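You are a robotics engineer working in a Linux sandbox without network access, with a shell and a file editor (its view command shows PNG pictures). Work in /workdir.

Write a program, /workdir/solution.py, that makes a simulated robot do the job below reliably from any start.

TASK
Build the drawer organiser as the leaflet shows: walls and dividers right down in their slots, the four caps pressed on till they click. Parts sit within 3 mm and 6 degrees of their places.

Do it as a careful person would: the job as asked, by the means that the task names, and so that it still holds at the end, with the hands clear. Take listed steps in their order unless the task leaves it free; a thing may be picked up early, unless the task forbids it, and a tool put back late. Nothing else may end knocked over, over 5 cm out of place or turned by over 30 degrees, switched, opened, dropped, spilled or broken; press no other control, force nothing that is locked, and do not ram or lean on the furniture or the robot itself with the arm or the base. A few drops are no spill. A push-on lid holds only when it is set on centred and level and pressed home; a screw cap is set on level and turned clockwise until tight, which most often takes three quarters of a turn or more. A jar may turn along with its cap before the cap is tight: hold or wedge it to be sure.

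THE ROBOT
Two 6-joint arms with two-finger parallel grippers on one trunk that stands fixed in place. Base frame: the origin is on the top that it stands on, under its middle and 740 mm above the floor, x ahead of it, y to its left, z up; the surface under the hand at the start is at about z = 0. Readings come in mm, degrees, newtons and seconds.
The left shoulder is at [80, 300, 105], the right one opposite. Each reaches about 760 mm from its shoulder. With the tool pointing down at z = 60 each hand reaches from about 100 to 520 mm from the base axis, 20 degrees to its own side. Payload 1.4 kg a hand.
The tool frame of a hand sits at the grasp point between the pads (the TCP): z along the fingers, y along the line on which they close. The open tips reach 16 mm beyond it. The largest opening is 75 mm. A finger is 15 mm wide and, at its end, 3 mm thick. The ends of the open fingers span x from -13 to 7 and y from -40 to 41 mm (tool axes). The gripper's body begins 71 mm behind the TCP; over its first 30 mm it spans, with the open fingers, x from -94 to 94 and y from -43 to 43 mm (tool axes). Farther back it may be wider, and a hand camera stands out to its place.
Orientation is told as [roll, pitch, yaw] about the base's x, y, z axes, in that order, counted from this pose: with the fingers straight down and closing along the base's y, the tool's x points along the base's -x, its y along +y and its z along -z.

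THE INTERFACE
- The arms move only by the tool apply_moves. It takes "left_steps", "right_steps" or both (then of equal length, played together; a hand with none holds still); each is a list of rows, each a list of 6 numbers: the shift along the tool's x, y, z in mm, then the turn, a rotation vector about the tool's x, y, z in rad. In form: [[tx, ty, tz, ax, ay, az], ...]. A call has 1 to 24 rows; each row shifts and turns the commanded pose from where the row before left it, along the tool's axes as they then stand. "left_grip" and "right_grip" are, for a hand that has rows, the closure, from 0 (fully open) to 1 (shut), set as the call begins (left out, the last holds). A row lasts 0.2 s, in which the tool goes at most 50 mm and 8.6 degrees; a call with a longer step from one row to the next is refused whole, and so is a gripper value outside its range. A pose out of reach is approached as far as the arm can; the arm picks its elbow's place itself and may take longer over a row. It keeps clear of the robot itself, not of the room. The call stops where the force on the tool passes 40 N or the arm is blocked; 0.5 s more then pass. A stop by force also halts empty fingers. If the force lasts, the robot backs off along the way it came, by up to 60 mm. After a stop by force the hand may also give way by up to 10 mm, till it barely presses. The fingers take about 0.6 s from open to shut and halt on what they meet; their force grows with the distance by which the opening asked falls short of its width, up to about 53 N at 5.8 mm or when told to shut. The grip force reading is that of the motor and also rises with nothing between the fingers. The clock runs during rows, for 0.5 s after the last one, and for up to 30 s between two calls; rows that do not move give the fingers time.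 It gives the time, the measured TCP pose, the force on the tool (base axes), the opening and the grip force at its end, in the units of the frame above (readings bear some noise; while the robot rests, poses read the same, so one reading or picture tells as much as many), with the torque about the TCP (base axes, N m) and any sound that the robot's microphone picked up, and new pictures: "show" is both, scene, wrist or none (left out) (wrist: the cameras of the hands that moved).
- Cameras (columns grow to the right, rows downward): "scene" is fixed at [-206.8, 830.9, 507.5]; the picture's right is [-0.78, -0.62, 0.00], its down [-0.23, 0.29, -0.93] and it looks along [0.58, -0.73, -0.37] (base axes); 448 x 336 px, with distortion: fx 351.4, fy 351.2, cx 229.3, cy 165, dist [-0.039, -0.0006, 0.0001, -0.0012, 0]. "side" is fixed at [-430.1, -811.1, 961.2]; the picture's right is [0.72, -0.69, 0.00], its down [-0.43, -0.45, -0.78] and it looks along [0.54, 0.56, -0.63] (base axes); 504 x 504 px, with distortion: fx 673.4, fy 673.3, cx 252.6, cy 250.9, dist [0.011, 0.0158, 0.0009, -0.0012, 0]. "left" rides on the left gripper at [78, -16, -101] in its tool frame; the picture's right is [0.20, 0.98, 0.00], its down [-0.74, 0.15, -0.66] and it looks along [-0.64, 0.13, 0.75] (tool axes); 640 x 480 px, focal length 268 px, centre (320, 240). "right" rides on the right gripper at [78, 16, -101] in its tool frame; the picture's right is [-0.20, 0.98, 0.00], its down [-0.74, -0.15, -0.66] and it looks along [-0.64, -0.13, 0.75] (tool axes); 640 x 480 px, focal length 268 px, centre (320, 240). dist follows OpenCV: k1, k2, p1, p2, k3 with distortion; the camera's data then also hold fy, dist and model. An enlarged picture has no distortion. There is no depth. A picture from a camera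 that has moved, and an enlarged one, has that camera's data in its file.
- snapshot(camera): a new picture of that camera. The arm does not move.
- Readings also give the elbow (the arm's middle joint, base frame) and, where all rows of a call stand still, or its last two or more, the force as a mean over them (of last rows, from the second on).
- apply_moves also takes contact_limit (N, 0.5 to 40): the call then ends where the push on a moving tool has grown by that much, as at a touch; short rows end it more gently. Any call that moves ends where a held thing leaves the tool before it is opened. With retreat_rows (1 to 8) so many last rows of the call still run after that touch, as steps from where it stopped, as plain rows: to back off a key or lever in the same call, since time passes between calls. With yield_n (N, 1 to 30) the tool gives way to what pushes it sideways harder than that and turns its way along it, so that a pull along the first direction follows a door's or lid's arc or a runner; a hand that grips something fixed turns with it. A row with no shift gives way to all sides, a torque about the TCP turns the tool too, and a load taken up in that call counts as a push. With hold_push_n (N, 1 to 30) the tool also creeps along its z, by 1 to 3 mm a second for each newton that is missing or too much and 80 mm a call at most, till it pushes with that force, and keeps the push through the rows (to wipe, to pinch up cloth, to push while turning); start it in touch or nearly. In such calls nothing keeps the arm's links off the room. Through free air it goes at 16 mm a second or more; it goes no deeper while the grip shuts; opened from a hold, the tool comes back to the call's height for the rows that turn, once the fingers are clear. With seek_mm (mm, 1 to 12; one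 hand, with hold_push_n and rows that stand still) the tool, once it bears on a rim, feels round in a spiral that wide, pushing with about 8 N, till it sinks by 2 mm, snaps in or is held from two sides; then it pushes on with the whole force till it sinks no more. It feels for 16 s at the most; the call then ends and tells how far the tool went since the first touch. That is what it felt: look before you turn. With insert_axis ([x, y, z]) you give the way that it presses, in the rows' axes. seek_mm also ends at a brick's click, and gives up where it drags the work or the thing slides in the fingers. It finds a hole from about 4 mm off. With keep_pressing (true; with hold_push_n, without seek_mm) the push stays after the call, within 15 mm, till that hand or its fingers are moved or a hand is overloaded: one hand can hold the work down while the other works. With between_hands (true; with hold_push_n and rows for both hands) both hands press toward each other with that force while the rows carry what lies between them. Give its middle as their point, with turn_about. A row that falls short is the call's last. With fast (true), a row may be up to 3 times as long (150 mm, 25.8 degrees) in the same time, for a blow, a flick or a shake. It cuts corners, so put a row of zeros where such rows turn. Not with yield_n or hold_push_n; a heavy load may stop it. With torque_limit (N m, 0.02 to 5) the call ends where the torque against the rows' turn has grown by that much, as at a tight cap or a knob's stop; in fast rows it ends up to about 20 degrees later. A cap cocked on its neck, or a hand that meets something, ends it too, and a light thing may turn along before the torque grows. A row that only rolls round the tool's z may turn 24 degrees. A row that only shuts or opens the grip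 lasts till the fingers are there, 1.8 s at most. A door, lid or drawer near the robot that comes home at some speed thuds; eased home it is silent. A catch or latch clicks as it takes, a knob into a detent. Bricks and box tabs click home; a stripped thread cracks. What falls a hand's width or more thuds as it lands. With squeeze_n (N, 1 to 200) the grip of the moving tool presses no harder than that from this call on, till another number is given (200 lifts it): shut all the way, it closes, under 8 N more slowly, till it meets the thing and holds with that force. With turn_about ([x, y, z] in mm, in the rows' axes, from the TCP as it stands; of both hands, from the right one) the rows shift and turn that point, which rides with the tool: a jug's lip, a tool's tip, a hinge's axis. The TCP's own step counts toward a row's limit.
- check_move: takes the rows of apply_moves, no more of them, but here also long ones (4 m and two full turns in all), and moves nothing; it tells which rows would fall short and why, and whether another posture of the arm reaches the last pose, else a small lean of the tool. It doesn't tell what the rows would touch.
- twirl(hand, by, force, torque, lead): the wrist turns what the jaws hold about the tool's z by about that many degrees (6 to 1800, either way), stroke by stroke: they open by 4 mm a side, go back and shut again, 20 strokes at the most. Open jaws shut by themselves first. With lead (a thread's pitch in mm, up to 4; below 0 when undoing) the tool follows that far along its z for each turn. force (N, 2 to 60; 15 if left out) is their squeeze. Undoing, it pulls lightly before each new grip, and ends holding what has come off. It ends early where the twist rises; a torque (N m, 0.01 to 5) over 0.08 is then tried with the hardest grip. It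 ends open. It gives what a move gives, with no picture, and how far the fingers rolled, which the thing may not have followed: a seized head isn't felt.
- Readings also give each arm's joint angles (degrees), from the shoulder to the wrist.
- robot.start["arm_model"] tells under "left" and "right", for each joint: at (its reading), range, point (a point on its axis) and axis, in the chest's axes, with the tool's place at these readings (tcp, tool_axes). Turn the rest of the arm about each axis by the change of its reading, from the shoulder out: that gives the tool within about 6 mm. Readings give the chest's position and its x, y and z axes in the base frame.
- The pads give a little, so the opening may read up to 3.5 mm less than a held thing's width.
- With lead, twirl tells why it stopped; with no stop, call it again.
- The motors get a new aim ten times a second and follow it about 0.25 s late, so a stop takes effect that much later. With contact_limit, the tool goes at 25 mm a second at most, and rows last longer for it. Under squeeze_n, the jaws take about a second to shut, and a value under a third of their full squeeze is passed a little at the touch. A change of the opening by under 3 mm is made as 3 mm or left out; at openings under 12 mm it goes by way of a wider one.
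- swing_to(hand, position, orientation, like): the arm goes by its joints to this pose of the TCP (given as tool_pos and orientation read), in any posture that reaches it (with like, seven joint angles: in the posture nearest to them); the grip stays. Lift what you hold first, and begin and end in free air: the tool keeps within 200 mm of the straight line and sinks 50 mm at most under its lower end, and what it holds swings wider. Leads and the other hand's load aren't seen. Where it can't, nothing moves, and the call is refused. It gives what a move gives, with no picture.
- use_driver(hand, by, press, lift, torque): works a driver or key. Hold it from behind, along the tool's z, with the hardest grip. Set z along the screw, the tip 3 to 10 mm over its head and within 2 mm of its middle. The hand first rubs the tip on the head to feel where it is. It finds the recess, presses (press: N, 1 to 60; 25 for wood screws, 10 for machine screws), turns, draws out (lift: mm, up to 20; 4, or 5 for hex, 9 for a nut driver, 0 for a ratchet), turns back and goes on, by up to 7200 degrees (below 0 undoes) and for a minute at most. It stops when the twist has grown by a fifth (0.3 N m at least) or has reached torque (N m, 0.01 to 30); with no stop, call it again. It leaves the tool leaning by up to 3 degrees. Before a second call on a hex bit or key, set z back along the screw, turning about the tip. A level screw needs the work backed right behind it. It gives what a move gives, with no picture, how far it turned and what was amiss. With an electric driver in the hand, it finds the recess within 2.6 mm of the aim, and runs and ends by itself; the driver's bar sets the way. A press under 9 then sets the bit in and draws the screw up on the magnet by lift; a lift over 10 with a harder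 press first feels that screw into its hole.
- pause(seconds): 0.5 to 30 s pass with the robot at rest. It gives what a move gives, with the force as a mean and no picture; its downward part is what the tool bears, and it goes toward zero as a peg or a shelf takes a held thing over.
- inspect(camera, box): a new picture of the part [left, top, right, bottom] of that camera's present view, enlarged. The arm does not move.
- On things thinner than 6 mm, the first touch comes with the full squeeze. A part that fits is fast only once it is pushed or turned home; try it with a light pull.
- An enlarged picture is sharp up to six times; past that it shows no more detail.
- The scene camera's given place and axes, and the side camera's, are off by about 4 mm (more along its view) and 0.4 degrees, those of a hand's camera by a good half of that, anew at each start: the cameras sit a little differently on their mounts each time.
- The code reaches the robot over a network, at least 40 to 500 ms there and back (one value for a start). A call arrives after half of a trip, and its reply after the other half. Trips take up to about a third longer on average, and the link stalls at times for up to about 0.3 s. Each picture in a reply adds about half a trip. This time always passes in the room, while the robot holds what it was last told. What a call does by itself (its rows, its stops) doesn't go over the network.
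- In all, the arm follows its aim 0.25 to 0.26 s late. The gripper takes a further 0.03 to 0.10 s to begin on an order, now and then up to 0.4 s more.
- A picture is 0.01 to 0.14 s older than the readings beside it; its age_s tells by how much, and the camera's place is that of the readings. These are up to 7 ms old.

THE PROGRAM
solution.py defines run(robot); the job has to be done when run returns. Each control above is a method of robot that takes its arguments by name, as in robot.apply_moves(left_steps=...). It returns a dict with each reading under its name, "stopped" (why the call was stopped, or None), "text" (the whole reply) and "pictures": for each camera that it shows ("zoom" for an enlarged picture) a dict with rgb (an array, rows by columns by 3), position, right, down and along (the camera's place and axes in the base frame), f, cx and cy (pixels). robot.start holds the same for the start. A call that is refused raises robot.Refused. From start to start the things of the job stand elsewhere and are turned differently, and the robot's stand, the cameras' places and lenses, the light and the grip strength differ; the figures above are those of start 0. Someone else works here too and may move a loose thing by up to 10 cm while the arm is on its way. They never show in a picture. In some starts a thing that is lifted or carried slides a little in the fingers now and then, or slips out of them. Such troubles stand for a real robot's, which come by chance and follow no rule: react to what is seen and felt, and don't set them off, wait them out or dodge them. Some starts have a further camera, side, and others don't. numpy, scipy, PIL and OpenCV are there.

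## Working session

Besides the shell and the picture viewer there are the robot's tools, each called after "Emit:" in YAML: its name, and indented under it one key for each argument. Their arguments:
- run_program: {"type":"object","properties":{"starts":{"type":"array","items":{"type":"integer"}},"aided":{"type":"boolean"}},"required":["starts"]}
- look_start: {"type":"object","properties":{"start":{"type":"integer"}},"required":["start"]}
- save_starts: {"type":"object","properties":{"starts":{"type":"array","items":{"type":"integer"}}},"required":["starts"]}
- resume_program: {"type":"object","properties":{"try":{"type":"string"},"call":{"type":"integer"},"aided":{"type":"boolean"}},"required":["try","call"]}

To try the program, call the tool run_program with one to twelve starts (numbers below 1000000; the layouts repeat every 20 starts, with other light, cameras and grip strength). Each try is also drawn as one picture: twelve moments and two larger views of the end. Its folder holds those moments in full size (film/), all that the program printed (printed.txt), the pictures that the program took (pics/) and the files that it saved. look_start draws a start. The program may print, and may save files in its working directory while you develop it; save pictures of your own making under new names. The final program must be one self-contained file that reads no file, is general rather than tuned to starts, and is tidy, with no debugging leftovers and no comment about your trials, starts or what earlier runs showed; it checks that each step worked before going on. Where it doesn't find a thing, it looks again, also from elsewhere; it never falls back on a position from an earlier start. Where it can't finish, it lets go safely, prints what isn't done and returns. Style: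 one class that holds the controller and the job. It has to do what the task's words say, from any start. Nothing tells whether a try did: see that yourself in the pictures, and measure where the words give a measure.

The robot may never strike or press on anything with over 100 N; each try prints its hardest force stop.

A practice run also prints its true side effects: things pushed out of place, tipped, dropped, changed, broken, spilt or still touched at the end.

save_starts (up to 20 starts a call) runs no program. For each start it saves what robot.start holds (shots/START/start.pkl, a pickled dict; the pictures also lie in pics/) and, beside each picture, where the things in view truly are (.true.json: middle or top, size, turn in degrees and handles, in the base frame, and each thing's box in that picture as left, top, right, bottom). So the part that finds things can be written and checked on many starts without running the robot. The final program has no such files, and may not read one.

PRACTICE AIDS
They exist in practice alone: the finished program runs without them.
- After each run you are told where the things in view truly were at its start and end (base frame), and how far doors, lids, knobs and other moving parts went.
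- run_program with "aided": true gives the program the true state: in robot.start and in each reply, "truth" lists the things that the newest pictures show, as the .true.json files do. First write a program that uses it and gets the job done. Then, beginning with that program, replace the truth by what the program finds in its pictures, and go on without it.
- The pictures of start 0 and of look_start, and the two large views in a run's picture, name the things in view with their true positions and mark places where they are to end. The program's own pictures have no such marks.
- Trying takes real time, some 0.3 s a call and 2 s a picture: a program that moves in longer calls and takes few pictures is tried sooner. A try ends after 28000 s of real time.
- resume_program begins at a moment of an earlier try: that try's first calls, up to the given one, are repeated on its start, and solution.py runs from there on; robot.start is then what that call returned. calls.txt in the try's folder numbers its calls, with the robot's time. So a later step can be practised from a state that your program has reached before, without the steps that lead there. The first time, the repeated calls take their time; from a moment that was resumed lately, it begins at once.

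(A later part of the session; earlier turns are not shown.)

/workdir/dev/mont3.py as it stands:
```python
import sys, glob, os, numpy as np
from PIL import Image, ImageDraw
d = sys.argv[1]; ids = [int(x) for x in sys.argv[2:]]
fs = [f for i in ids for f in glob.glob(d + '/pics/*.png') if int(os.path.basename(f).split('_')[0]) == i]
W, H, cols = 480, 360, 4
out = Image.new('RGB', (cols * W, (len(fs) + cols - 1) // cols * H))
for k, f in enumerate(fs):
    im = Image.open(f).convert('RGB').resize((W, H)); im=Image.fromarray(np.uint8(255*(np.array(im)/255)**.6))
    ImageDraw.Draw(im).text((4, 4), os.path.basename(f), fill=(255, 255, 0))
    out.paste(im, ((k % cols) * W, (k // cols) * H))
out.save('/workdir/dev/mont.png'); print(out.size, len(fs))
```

View /workdir/dev/mont_527a.png

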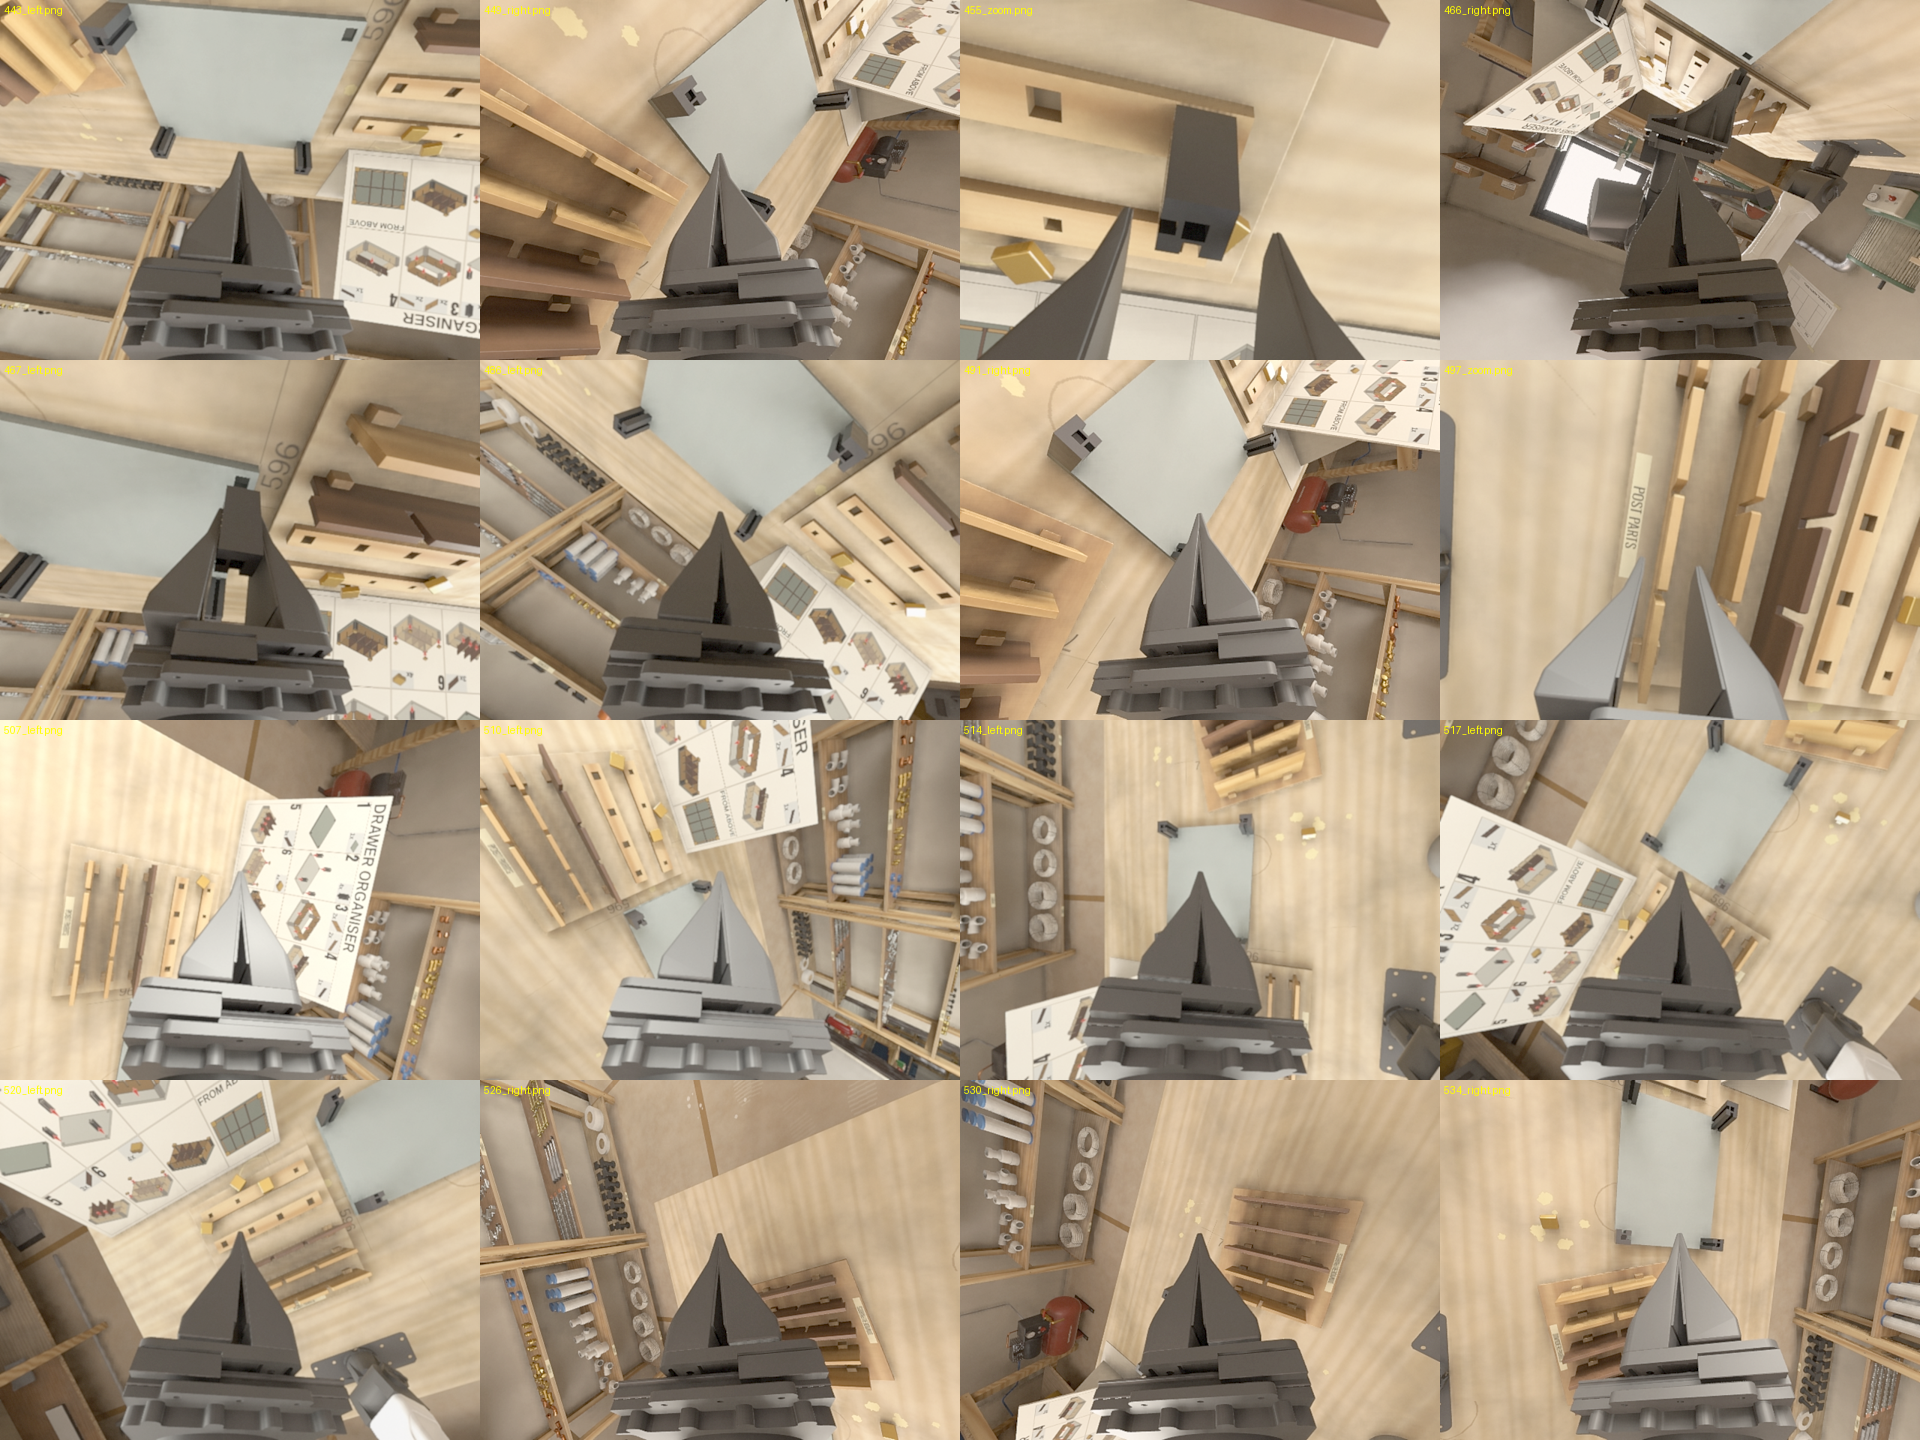

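View /workdir/dev/mont_527b.png

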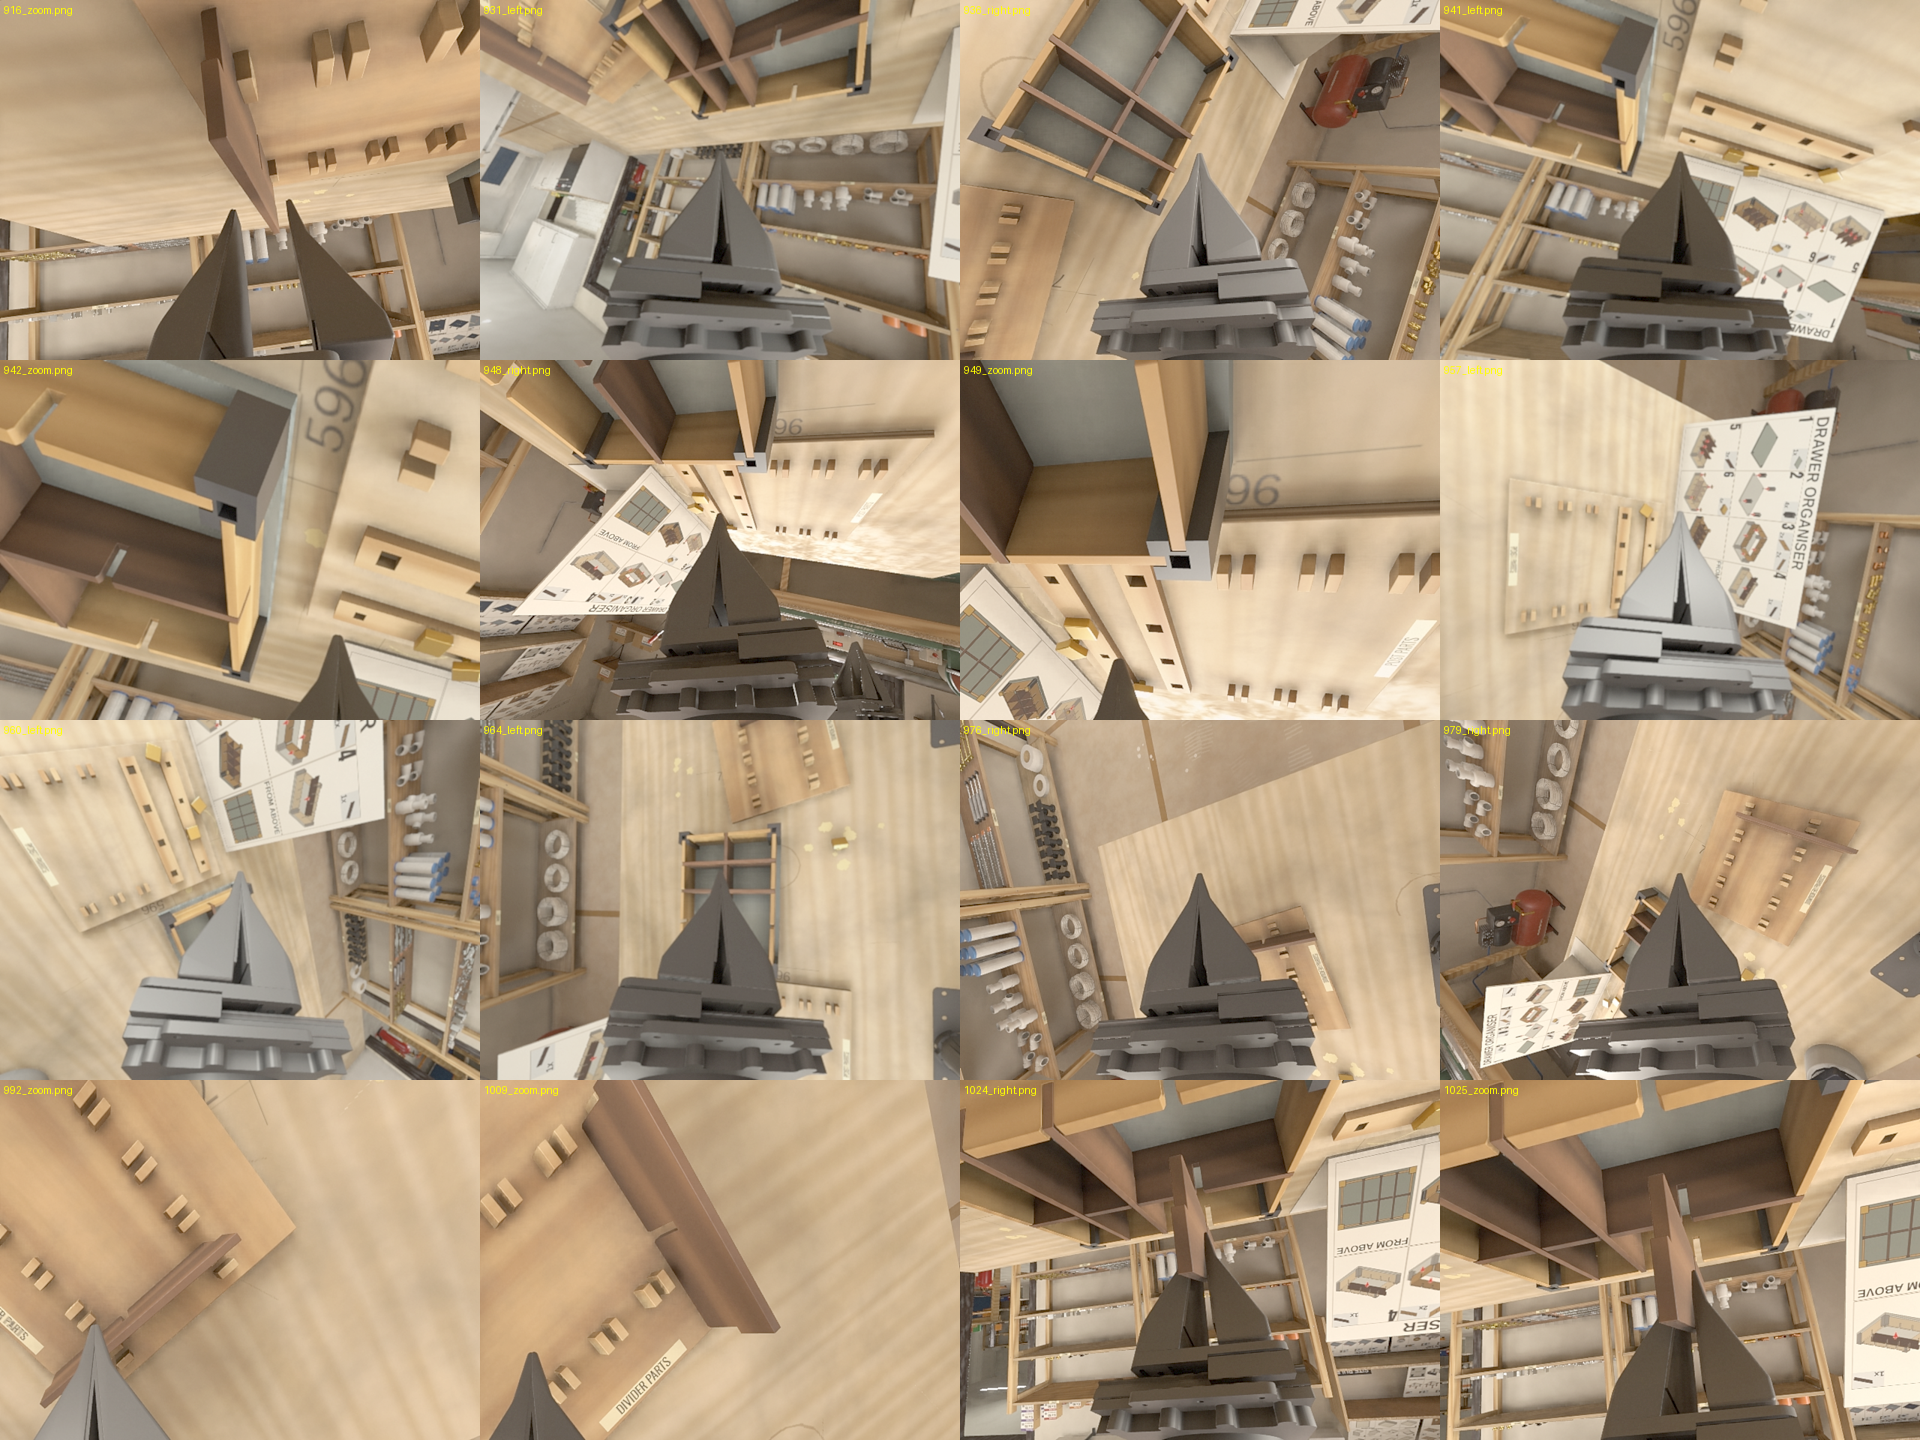

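```bash
cd /workdir; awk '$1>=480 && $1<=505' runs/060_start527/calls.txt | cut -c1-150; echo ...; awk '$1>=925 && $1<=952' runs/060_start527/calls.txt | cut -c1-150; grep -n "def " solution.py | sed -n 1,200p
```

```text
480 838.1 s apply_moves
481 838.2 s snapshot
482 838.3 s check_move
483 843.7 s apply_moves
484 847.3 s apply_moves
485 847.4 s snapshot
486 847.6 s check_move
487 850.8 s apply_moves
488 850.9 s snapshot
489 851.1 s check_move
490 854.1 s apply_moves
491 854.2 s snapshot
492 854.4 s check_move
493 859.6 s apply_moves
494 859.7 s check_move
495 862.1 s apply_moves
496 862.1 s inspect
497 862.3 s check_move
498 867.7 s apply_moves
499 868.5 s apply_moves
500 868.6 s inspect
501 868.8 s check_move
502 874.2 s apply_moves
503 877.4 s apply_moves
504 877.5 s inspect
505 877.7 s check_move
...
925 1553.0 s apply_moves
926 1553.0 s snapshot
927 1553.2 s check_move
928 1556.4 s apply_moves
929 1556.5 s snapshot
930 1556.7 s check_move
931 1559.5 s apply_moves
932 1559.6 s inspect
933 1559.8 s check_move
934 1563.0 s apply_moves
935 1563.1 s inspect
936 1563.3 s check_move
937 1568.7 s apply_moves
938 1568.8 s inspect
939 1569.1 s check_move
940 1574.6 s apply_moves
941 1576.6 s apply_moves
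942 1576.7 s inspect
943 1582.5 s check_move
944 1585.2 s apply_moves
945 1585.3 s inspect
946 1585.5 s check_move
947 1589.5 s apply_moves
948 1589.6 s inspect
949 1589.8 s check_move
950 1595.2 s apply_moves
951 1596.0 s apply_moves
952 1596.1 s inspect
25:def pose(rotation=np.eye(3), position=(0, 0, 0)):
32:def shift(x=0, y=0, z=0):
36:def turn(axis, degrees):
45:def inverse(T):
50:def carry(T, points):
54:def twist(step, centre=np.zeros(3)):
61:def untwist(T, centre=np.zeros(3)):
66:def screws(frame, centre):
73:def angle_between(A, B):
78:def norm(vectors):
107:def links(hand, joints):
118:def solve_joints(hand, tool):
136:def unfolded(hand, tools):
142:def jacobian(frames, centre):
148:def weight_levers(hand, joints):
156:def tool_reading(reply, hand):
164:def square(half_x, half_y, z, x=0, y=0):
168:def loft(*loops):
174:def make_shape(edges, boxes, spacing, solids=None, normals=None, ridges=0):
195:def bottom_shape():
202:def peg_edges(kind):
207:def post_shape():
220:def cap_shape(ridges, r=1.4):
233:def panel_shape(length, foot, top_notches=(), low_notches=()):
235:    def notch(x, z, way):
239:    def half(end, notches):
254:def joined(pieces):
262:def block_shape(*boxes):
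268:def rack_shape(half_width, front, back, rows, holders, strips=()):
276:def middle_of(shape, T):
280:def corners_of(box):
284:def blocked(origins, targets, boxes):
294:def in_sight(shape, index, eyes):
303:def sphere_points(count):
312:def sight_table(shape):
371:def make_view(picture, camera, hand, opening, tint=None):
393:def mask_out(view, spheres, limit):
402:def of_held(view):
406:def project(view, points):
412:def on_level(view, pixels, z):
419:def pixel_index(view, columns, rows):
425:def look_up(view, layer, points):
430:def edge_distances(view):
448:def support(views, shape, poses, slack):
470:def climb(score, poses, middle, spread, slack, keep=12, brood=60, rounds=6):
486:def visible_edges(view, shape, T, others=()):
498:def edge_offsets(view, pixels, normals, reach):
515:def refine(views, shape, T, spread, others=(), reaches=(6, 4, 3, 2, 2)):
549:def locate(views, shape, T, spread, others=()):
561:def doubts(x, y, z, roll, pitch, yaw, frame=EYE):
566:def chroma(view):
572:def table_colours(view):
578:def goldness(view):
584:def showing(view, kind):
595:def cover(views, layers, points, poses):
601:def soften(view, mask, blur):
612:def on_table(count, random):
617:def in_batches(score, poses, *arguments):
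621:def panel_colour(view):
627:def find_rack(views, rack, load, room, random):
650:def find_leaflet(views, random):
652:    def paper(view):
660:    def score(poses, _=0):
671:def own_colour(view, kind):
681:def find_spots(views, kind, room):
709:def likeness(views, kind, room):
717:    def score(poses, slack):
725:def mean_pose(poses, middle):
730:def agreeing(views, shape, T, others):
737:def decide(views, kind, poses, ways, others):
750:def ways_round(shape, yaws):
760:def find_small(views, kind, centre, others, random):
781:def find_panel(views, kind, guesses, others, random):
796:    def colour(poses):
801:    def score(poses, slack):
822:def peg_evidence(view, kind, T, others):
830:def fit_each(views, shape, T, others):
840:def judge(views, kind, T, others):
860:def hand_spheres(hand, opening):
866:def dots(shape):
871:def make_room(pieces):
879:def clearance(room, poses, spheres, table=True, enough=40):
897:def gaps_at(room, points):
902:def hidden(room, eyes, targets):
910:def sphere_gaps(fixed, poses, spheres):
921:def behind_spheres(spheres, eyes, targets):
929:def widths(kind, grasps):
934:def grasp_family(kind, frames, spots, tilts, wanted):
949:def make_grasps(kind):
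967:def way_out(tools):
973:def squared(hold, shape):
980:def passing_costs(kind, giver, holds, grasps):
994:def shortlist(costs):
1000:def apart(shape, A, B):
1042:def make_part(kind, T, state="loose"):
1052:    def __init__(self, robot):
1076:    def joint_errors(self, hand, joints):
1082:    def foot(self, hand):
1086:    def frames(self, hand, joints=None):
1091:    def tool(self, hand, joints=None):
1094:    def mount(self, hand):
1097:    def joints_for(self, hand, tool):
1102:    def bottom(self):
1106:    def note_joints(self, hand, joints):
1117:    def unsettle(self, distance, degrees):
1121:    def sensitivity(self, hand):
1133:    def calibrate(self, views):
1167:    def in_hands(self):
1171:    def spot_bottom(self, view):
1194:    def place_bottom(self, hand, T):
1206:    def send(self, hand, commands=(), still=0, opening=None, **options):
1229:    def take_readings(self, reply):
1235:    def send_joints(self, hand, joints, **options):
1238:    def allowed(self, hand, joints):
1248:    def line(self, hand, goal, pace=15, **options):
1259:    def miss(self, hand, goal, points):
1263:    def settle(self, hand, goal, points, sideways=.5, upright=1.5, tries=5):
1278:    def room(self, *without, bottom=True, built=False):
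1285:    def bulk(self, hand, opening):
1293:    def body(self, hand, bare=False):
1302:    def ways(self, hand, goal):
1305:        def near(end):
1327:    def risk(self, hand, path, room):
1336:    def route(self, hand, goal, opening):
1344:        def gaps(joints):
1354:        def free(path, floor):
1361:        def paths():
1373:    def travel(self, hand, goal, opening=None):
1402:    def rest(self, hand):
1407:    def levers(self, hand, tool, point):
1412:    def press(self, hand, stages, point):
1426:    def camera(self, hand):
1429:    def view(self, hand, points=None):
1450:    def outlooks(self, hand, spots, slants, distances):
1453:        def spin(axis, low, high):
1475:    def go_to_see(self, hand, target, others=(), hurry=1, distance=160):
1485:    def witness(self, hand):
1497:    def near(self, point, distance):
1501:    def look_at(self, target, radius, earlier=(), count=3):
1510:    def blockers(self, part=None):
1516:    def follow_bottom(self, hand, just_seen=False):
1527:    def over_bottom(self, point):
1533:    def get_bearings(self):
1561:    def look_round(self, jitter=0):
1566:    def find_racks(self, views):
1584:    def in_rack(self, part):
1590:    def follow_racks(self, views):
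1609:    def examine(self, part, T, quick=False):
1631:    def find_lost(self, kind, views):
1635:        def claimed(T, gap):
1640:        def add(fit):
1664:    def all_of(self, kind, *states):
1667:    def whereabouts(self, part):
1673:    def survey(self):
1685:    def sight(self, hand, part):
1701:    def check_hold(self, hand, witnessed):
1737:    def check_seat(self, part, views, lead):
1755:    def leeway(self, hand, tools):
1765:    def dread(self, hand, tools):
1770:    def effort(self, hand, kind, poses, grasps, room, rise, care=1.0):
1792:    def seat_effort(self, hand, kind, place, grasps, room, care=1.0):
1797:    def resting_poses(self, kind, room, count=70):
1807:    def plan(self, part, place, care=1.0):
1822:        def offer(move, hand, holds, costs, goals):
1827:        def cheapest():
1861:    def plan_handover(self, kind, giver, holds, costs, remain, room):
1885:    def in_the_air(self, hand, tools, room, cost=0):
1898:    def feet(self, hand, place):
1904:    def line_up(self, hand, over, within):
1913:    def enter(self, hand, place, height, aside):
1923:    def lean_in(self, hand, place, height, aside):
1925:        def at(side, degrees, ahead, z):
1942:    def lower(self, hand, place, goal):
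1960:    def insert(self, hand, place, attempt):
1974:    def lodged(self, hand, place):
1976:        def deep():
1988:    def holding(self, hand):
1997:    def free_opening(self, hand, tools, width, most, room):
2002:    def grip(self, hand, part, grasp):
2033:    def retreat(self, hand, part, hold, ways):
2049:    def let_go(self, hand, part, hold):
2067:    def pick_up(self, hand, part, grasp):
2076:    def bring(self, hand, T, spare=0):
2083:    def set_down(self, hand, T):
2102:    def lay_down(self, hand):
2119:    def hand_over(self, giver, T, grasp):
2134:    def take_aim(self, hand, careful):
2143:    def put(self, hand, place):
2171:    def note_placed(self, part, place):
2181:    def hover_over(self, top, way=np.zeros(3), room=None):
2207:    def push_home(self, part, spot, forces):
2227:    def press_cap(self, cap):
2230:    def free_ways(self, shape, T, room, longest):
2240:    def slide(self, shape, T, way, room):
2264:    def grip_costs(self, part, poses, room):
2270:    def nudge(self, part):
2282:    def draw_bottom(self):
2284:        def worst(way):
2310:    def open_places(self, kinds):
2314:    def next_step(self):
```

```bash
cd /workdir/dev && python3 mont3.py ../runs/060_start527 0 43 48 53 99 104 109 117 121 125 129 132 139 && cp mont.png mont_527c.png; ls ../runs/060_start527/film
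```

```text
(1920, 1440) 16
00_0s.png
01_66s.png
02_130s.png
03_207s.png
04_333s.png
05_516s.png
06_714s.png
07_932s.png
08_1155s.png
09_1424s.png
10_1760s.png
11_2115s.png
```

View /workdir/dev/mont_527c.png

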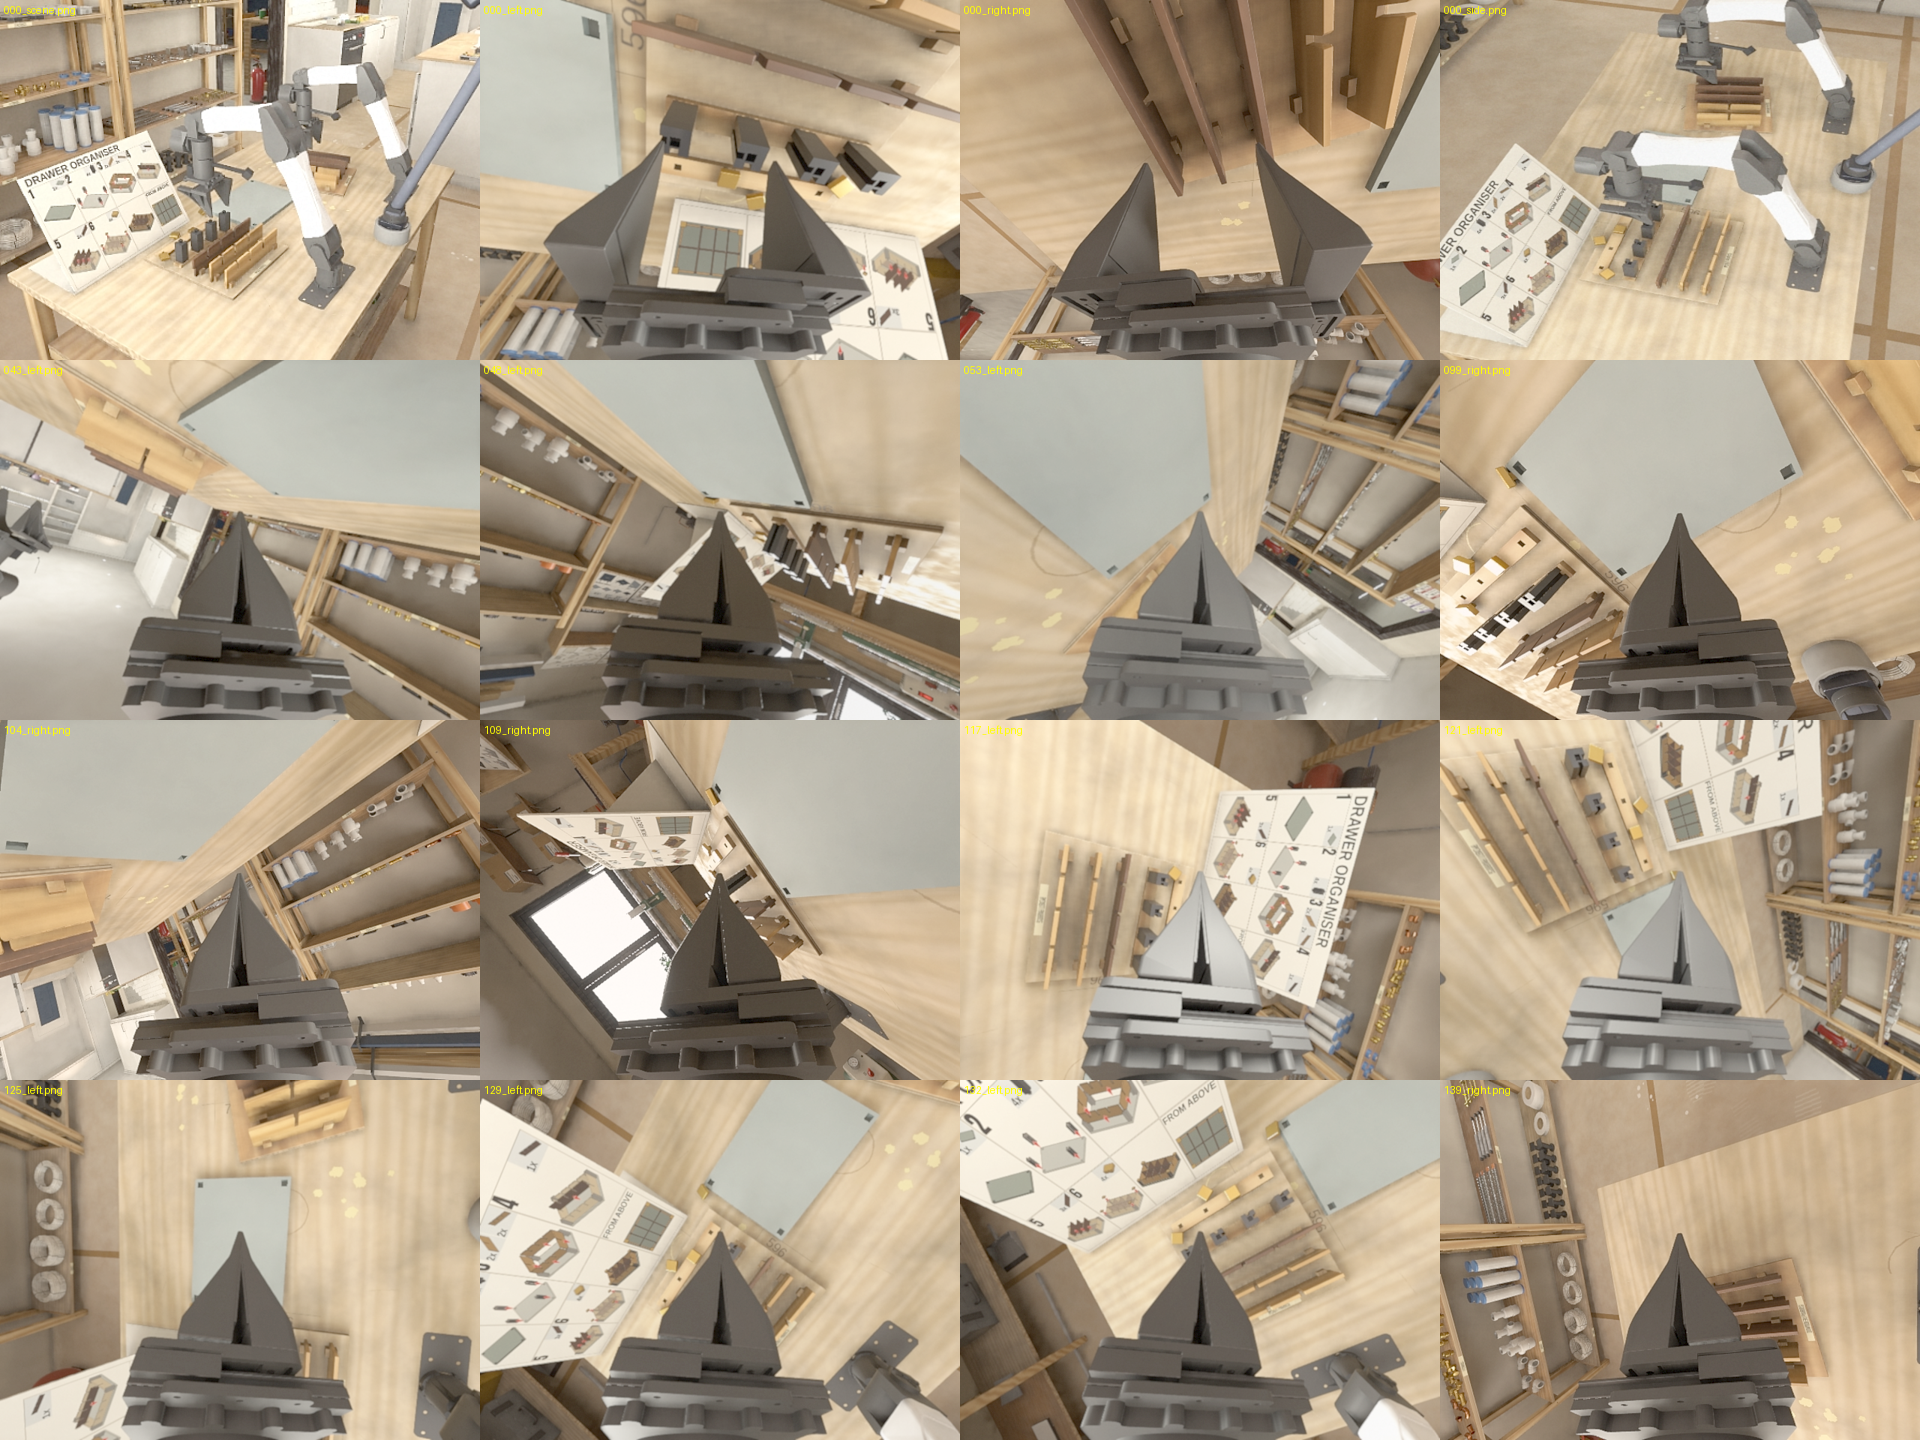

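View /workdir/runs/060_start527/film.png

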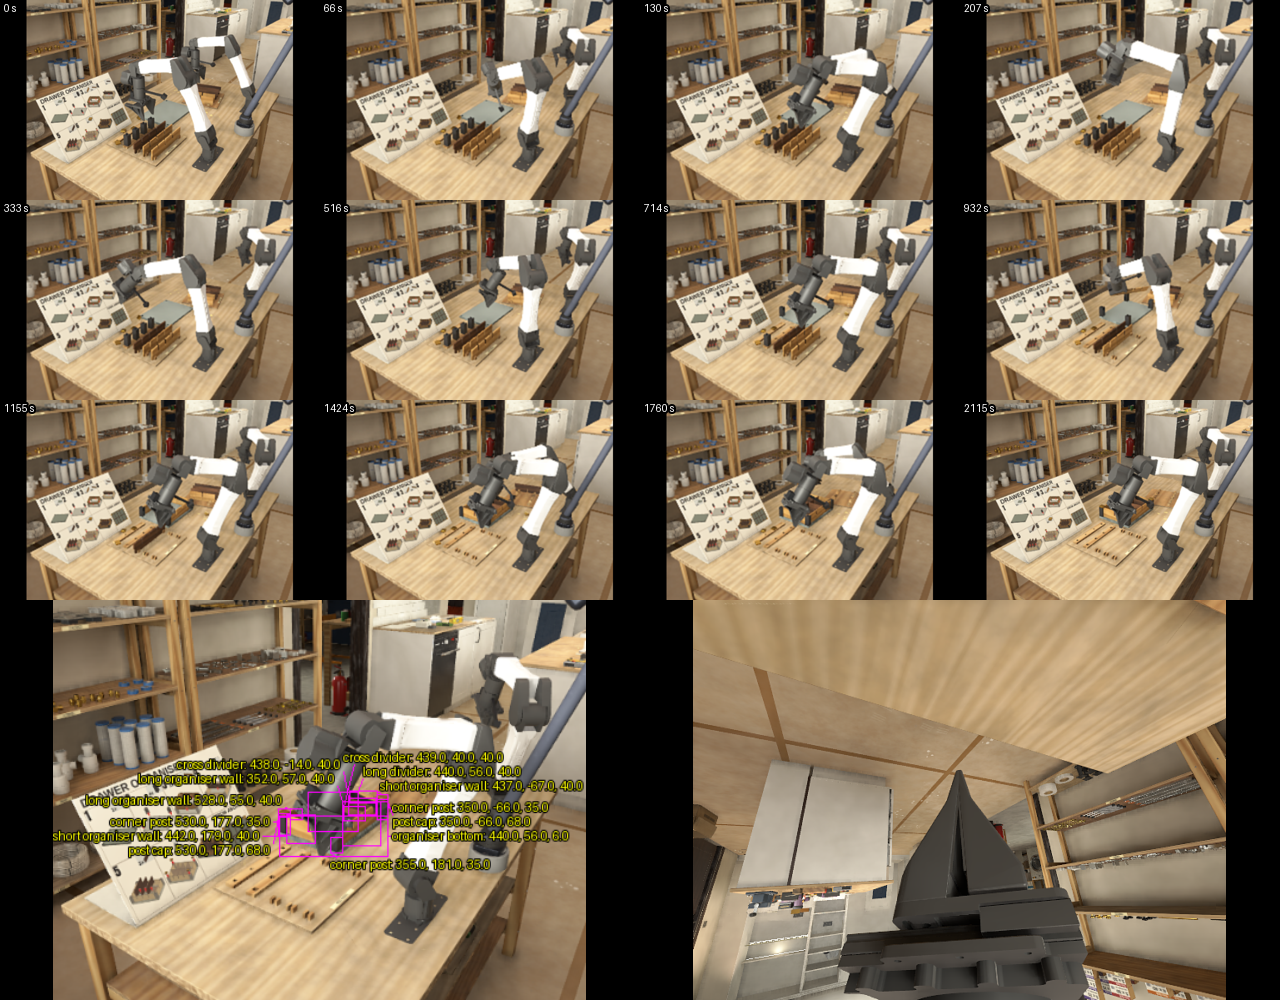

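```bash
cd /workdir/dev && python3 mont3.py ../runs/060_start527 8 12 16 20 297 318 333 334 352 363 364 382 393 394 421 422 && cp mont.png mont_527d.png; awk '$1>=292 && $1<=440' ../runs/060_start527/calls.txt | grep -v check_move | awk '{printf "%s:%s:%s ", $1,$2,$4}'; sed -n 2310,2470p ../solution.py
```

```text
(1920, 1440) 16
292:545.1:snapshot 293:545.3:snapshot 294:545.4:inspect 295:545.6:inspect 296:547.2:apply_moves 297:548.0:apply_moves 298:548.8:apply_moves 299:549.6:apply_moves 300:551.4:apply_moves 301:552.1:apply_moves 303:553.7:apply_moves 304:555.9:apply_moves 305:557.7:apply_moves 307:562.9:apply_moves 309:568.5:apply_moves 310:571.1:apply_moves 311:571.2:inspect 312:572.7:apply_moves 313:573.9:apply_moves 314:575.9:apply_moves 315:577.9:apply_moves 317:583.6:apply_moves 319:589.2:apply_moves 320:592.4:apply_moves 321:592.5:snapshot 322:592.6:snapshot 323:592.8:inspect 324:593.0:inspect 325:594.5:apply_moves 326:595.3:apply_moves 327:597.1:apply_moves 328:597.9:apply_moves 330:599.5:apply_moves 331:601.9:apply_moves 332:603.7:apply_moves 334:609.3:apply_moves 335:612.5:apply_moves 337:618.1:apply_moves 338:619.1:apply_moves 339:619.1:inspect 340:620.5:apply_moves 341:621.7:apply_moves 342:623.7:apply_moves 343:625.7:apply_moves 345:631.4:apply_moves 346:633.0:apply_moves 348:638.6:apply_moves 349:640.0:apply_moves 350:640.1:snapshot 351:640.3:snapshot 352:640.5:inspect 353:640.6:inspect 354:642.3:apply_moves 355:643.1:apply_moves 356:644.0:apply_moves 357:644.8:apply_moves 358:645.7:apply_moves 359:647.5:apply_moves 360:648.3:apply_moves 361:649.1:apply_moves 362:649.9:apply_moves 363:650.7:apply_moves 364:651.7:apply_moves 365:652.5:apply_moves 366:654.3:apply_moves 367:655.1:apply_moves 368:656.3:apply_moves 370:661.8:apply_moves 371:663.4:apply_moves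 373:664.7:apply_moves 375:670.3:apply_moves 376:671.9:apply_moves 377:672.0:snapshot 378:672.3:snapshot 379:672.5:inspect 380:672.6:inspect 381:674.1:apply_moves 382:674.9:apply_moves 383:675.7:apply_moves 384:676.5:apply_moves 385:677.3:apply_moves 386:678.1:apply_moves 387:679.9:apply_moves 388:680.7:apply_moves 390:682.4:apply_moves 391:684.8:apply_moves 392:686.6:apply_moves 394:692.1:apply_moves 395:693.7:apply_moves 397:696.9:apply_moves 398:697.0:snapshot 400:702.6:apply_moves 401:703.4:apply_moves 403:708.1:apply_moves 404:708.2:snapshot 406:713.8:apply_moves 408:717.7:apply_moves 409:717.8:inspect 410:719.2:apply_moves 411:720.4:apply_moves 412:721.2:apply_moves 413:723.2:apply_moves 414:725.1:apply_moves 416:729.7:apply_moves 418:735.3:apply_moves 419:739.5:apply_moves 420:739.6:snapshot 421:739.8:snapshot 422:740.0:inspect 423:740.1:inspect 424:741.8:apply_moves 425:742.6:apply_moves 426:743.4:apply_moves 427:744.2:apply_moves 428:746.0:apply_moves 429:746.8:apply_moves 431:748.3:apply_moves 432:750.7:apply_moves 433:752.5:apply_moves 435:758.1:apply_moves 436:762.3:apply_moves 438:764.8:apply_moves 439:764.9:snapshot     def open_places(self, kinds):
        return [(kind, place) for kind in kinds for place in PLACES[kind] if not any(
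            norm(part.place[:3, 3] - place[:3, 3]) < 1 for part in self.all_of(kind, "placed"))]

    def next_step(self):
        return next((kinds for kinds in STEPS if self.open_places(kinds)), None)

    def hardship(self, kind, place, bottom=True):
        """What it costs the better hand to put a part into this place."""
        grasps, room = GRASPS[kind], self.room(*self.parts, bottom=bottom)
        return min((grasps.cost + self.seat_effort(hand, kind, place, grasps.poses, room)).min()
                   for hand in SIDE)

    def choose_direction(self):
        """Turns the bottom's frame half round if the notched panels are easier to bring that way."""
        costs = []
        for _ in range(2):
            self.state[-1] += 180
            costs.append(sum(min(self.plan(self.all_of(kind, "loose")[0], place).cost, 50)
                             for kind in ("long wall", "long divider") for place in PLACES[kind]))
        self.state[-1] += 180 * (costs[0] < costs[1])

    def in_the_way(self):
        """The loose parts that lie where the organiser is to stand, or too near to be gripped later."""
        site, parts = make_room([(SITE, self.bottom())]), []
        for part in self.parts:
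            if part.state == "loose" and part.failures < 5 and not self.in_rack(part):
                gap = clearance(site, part.pose[None], dots(part.shape), False)[0]
                if gap < 4 or (gap < 35 and part.kind == "cap" and np.isinf(
                        self.grip_costs(part, part.pose[None], self.room(part, built=True))).all()):
                    parts.append(part)
        return parts

    def move_aside(self, part):
        """Takes a part that isn't needed yet to a free spot."""
        costs = self.grip_costs(part, part.pose[None], self.room(part))[:, 0]
        costs += self.random.uniform(0, 2, costs.shape) * part.failures
        side, grasp = np.unravel_index(costs.argmin(), costs.shape)
        hand, failures = list(SIDE)[side], part.failures
        if np.isinf(costs.min()):
            self.nudge(part)
        elif self.pick_up(hand, part, GRASPS[part.kind].poses[grasp]):
            self.lay_down(hand)
        part.sure, part.failures = False, failures + 1

    def make_sure(self, part):
        """Examines a loose part. One that doesn't show, or is still doubtful after failed moves,
        counts as lost."""
        fit = self.examine(part, part.pose)
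        found = fit and (fit.sure or part.sought or part.failures < 2)
        part.state, part.pose = ("loose", fit.pose) if found else ("lost", part.pose)
        part.sure, part.sought = True, False

    def search(self, kind):
        """Looks for the lost parts of this kind all over the table, and closely where one last was."""
        below = middle_of(SHAPES[kind], self.all_of(kind, "lost")[0].pose) * [1, 1, 0] + [0, 0, 30]
        self.find_lost(kind, self.look_round(5) + self.look_at(below, 130, count=4))

    def look_again(self, kind):
        """Brings what is known of the parts of this kind up to date."""
        for part in self.all_of(kind, "loose"):
            spare = any(other.sure for other in self.all_of(kind, "loose"))
            if not part.sure and (part.failures or not spare):
                self.make_sure(part)
        lost = self.all_of(kind, "lost")
        if lost and not (all(part.sought for part in lost) and self.all_of(kind, "loose")):
            self.search(kind)
        # A part that slipped from the fingers may have fallen into its place.
        for part, (_, place) in product(self.all_of(kind, "loose"), self.open_places([kind])):
            gaps = apart(part.shape, self.bottom() @ place @ ALIKE[kind], part.pose)
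            if gaps.min() < 4:
                self.note_placed(part, place @ ALIKE[kind][gaps.argmin()])

    def choose(self, kinds, parts):
        """The plan for the hardest open place that one of these parts can be brought to, or None."""
        places = sorted(self.open_places(kinds), key=lambda item: -self.hardship(*item))
        places.sort(key=lambda item: not (parts[0].state == "held" and item[1] is self.aim))
        best = Record(cost=np.inf)
        for care, (kind, place) in product((1, .3), places):
            for part in parts:
                if part.kind == kind and best.cost > 4.5:
                    plan = self.plan(part, place, care)
                    if plan.cost < best.cost:
                        best, best.part, self.aim = plan, part, place
            if best.cost < np.inf:
                return best
        return None

    def advance(self, kinds):
        """Makes one move towards filling a place of these kinds."""
        holder = [hand for hand in SIDE if self.holding(hand)]
        for kind in () if holder else kinds:
            self.look_again(kind)
        strays = [] if holder else self.in_the_way()
        if strays and not strays[-1].sure:
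            return self.make_sure(strays[-1])
        if len(strays) > 1 or strays and strays[0].kind not in kinds:
            return self.move_aside(strays[-1])
        loose = strays or [part for kind in kinds for part in self.all_of(kind, "loose")]
        parts = [self.arms[hand].part for hand in holder] or [part for part in loose if part.sure]
        if not parts:
            return
        plan = self.choose(kinds, parts)
        if holder and (plan is None or parts[0].failures > 3):
            return self.lay_down(holder[0])
        if plan is None:
            part = min(loose, key=lambda part: (part.sure, part.failures))
            if part.sure and part.failures and self.in_rack(part):
                self.draw_bottom()
            elif part.sure and part.failures:
                self.nudge(part)
            part.sure, part.failures = False, part.failures + 1
            return
        part = plan.part
        if not holder:
            done = self.pick_up(plan.hand, part, plan.grasp)
        elif plan.move == "put":
            done = self.put(plan.hand, plan.goal)
        elif plan.move == "set down":
            done = self.set_down(plan.hand, plan.goal)
        else:
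            done = self.hand_over(plan.hand, plan.goal, plan.next_grasp)
        part.failures = 0 if done else part.failures + 1
        if part.state == "placed" and part.kind == "cap" and not part.clicked:
            self.press_cap(part)

    def view_assembly(self, part=None):
        """Two views of the whole assembly, or of one part of it."""
        views = []
        for hand in [*SIDE] * 2:
            middle, distance = self.bottom()[:3, 3] + [0, 0, 60], 280
            if part:
                middle, distance = middle_of(part.shape, self.whereabouts(part)), 150 + part.shape.radius
            if len(views) < 2 and self.go_to_see(hand, middle, views, 1, distance):
                view = self.follow_bottom(hand, bool(views))
                if view and part:
                    view = self.view(hand, middle + (part.shape.radius + 15) * COMPASS)
                if view:
                    view.seen_from = inverse(self.bottom()) @ view.pose
                    views.append(view)
        for view in views:
            view.pose = self.bottom() @ view.seen_from
        return views

    def mend_seat(self, part, fit, views):
        """Presses down a part that stands too high, or slides a post over its hole. One that stays so,
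        or is gone, counts as loose again. Returns whether anything had to be done."""
        if fit.quality < .4 or fit.height > 2:
            fit = self.check_seat(part, self.view_assembly(part) or views, .12)
        gone, high = fit.quality < .25 and fit.count > 20, fit.height > 2.2
        back = -fit.misses[0] * [1, 1, 0]
        if gone or high and part.pushes > 4:
            self.note_placed(part, None)
            part.pose, part.sure, part.failures, part.pushes, part.clicked = fit.pose, False, 1, 0, False
        elif high and part.kind == "post" and norm(back) > 1.5 and part.pushes % 3 != 1:
            part.pushes += 1
            way = back * (1 + 3 / norm(back))
            self.slide(part.shape, shift(z=8) @ fit.pose, way, self.room(bottom=False))
        elif high:
            foot, top = FEET[part.kind][fit.misses[:, 2].argmax()], part.shape.solids[0, 1, 2]
            self.push_home(part, np.array([.7 * foot[0], 0, top + fit.height]), (8, 15))
```

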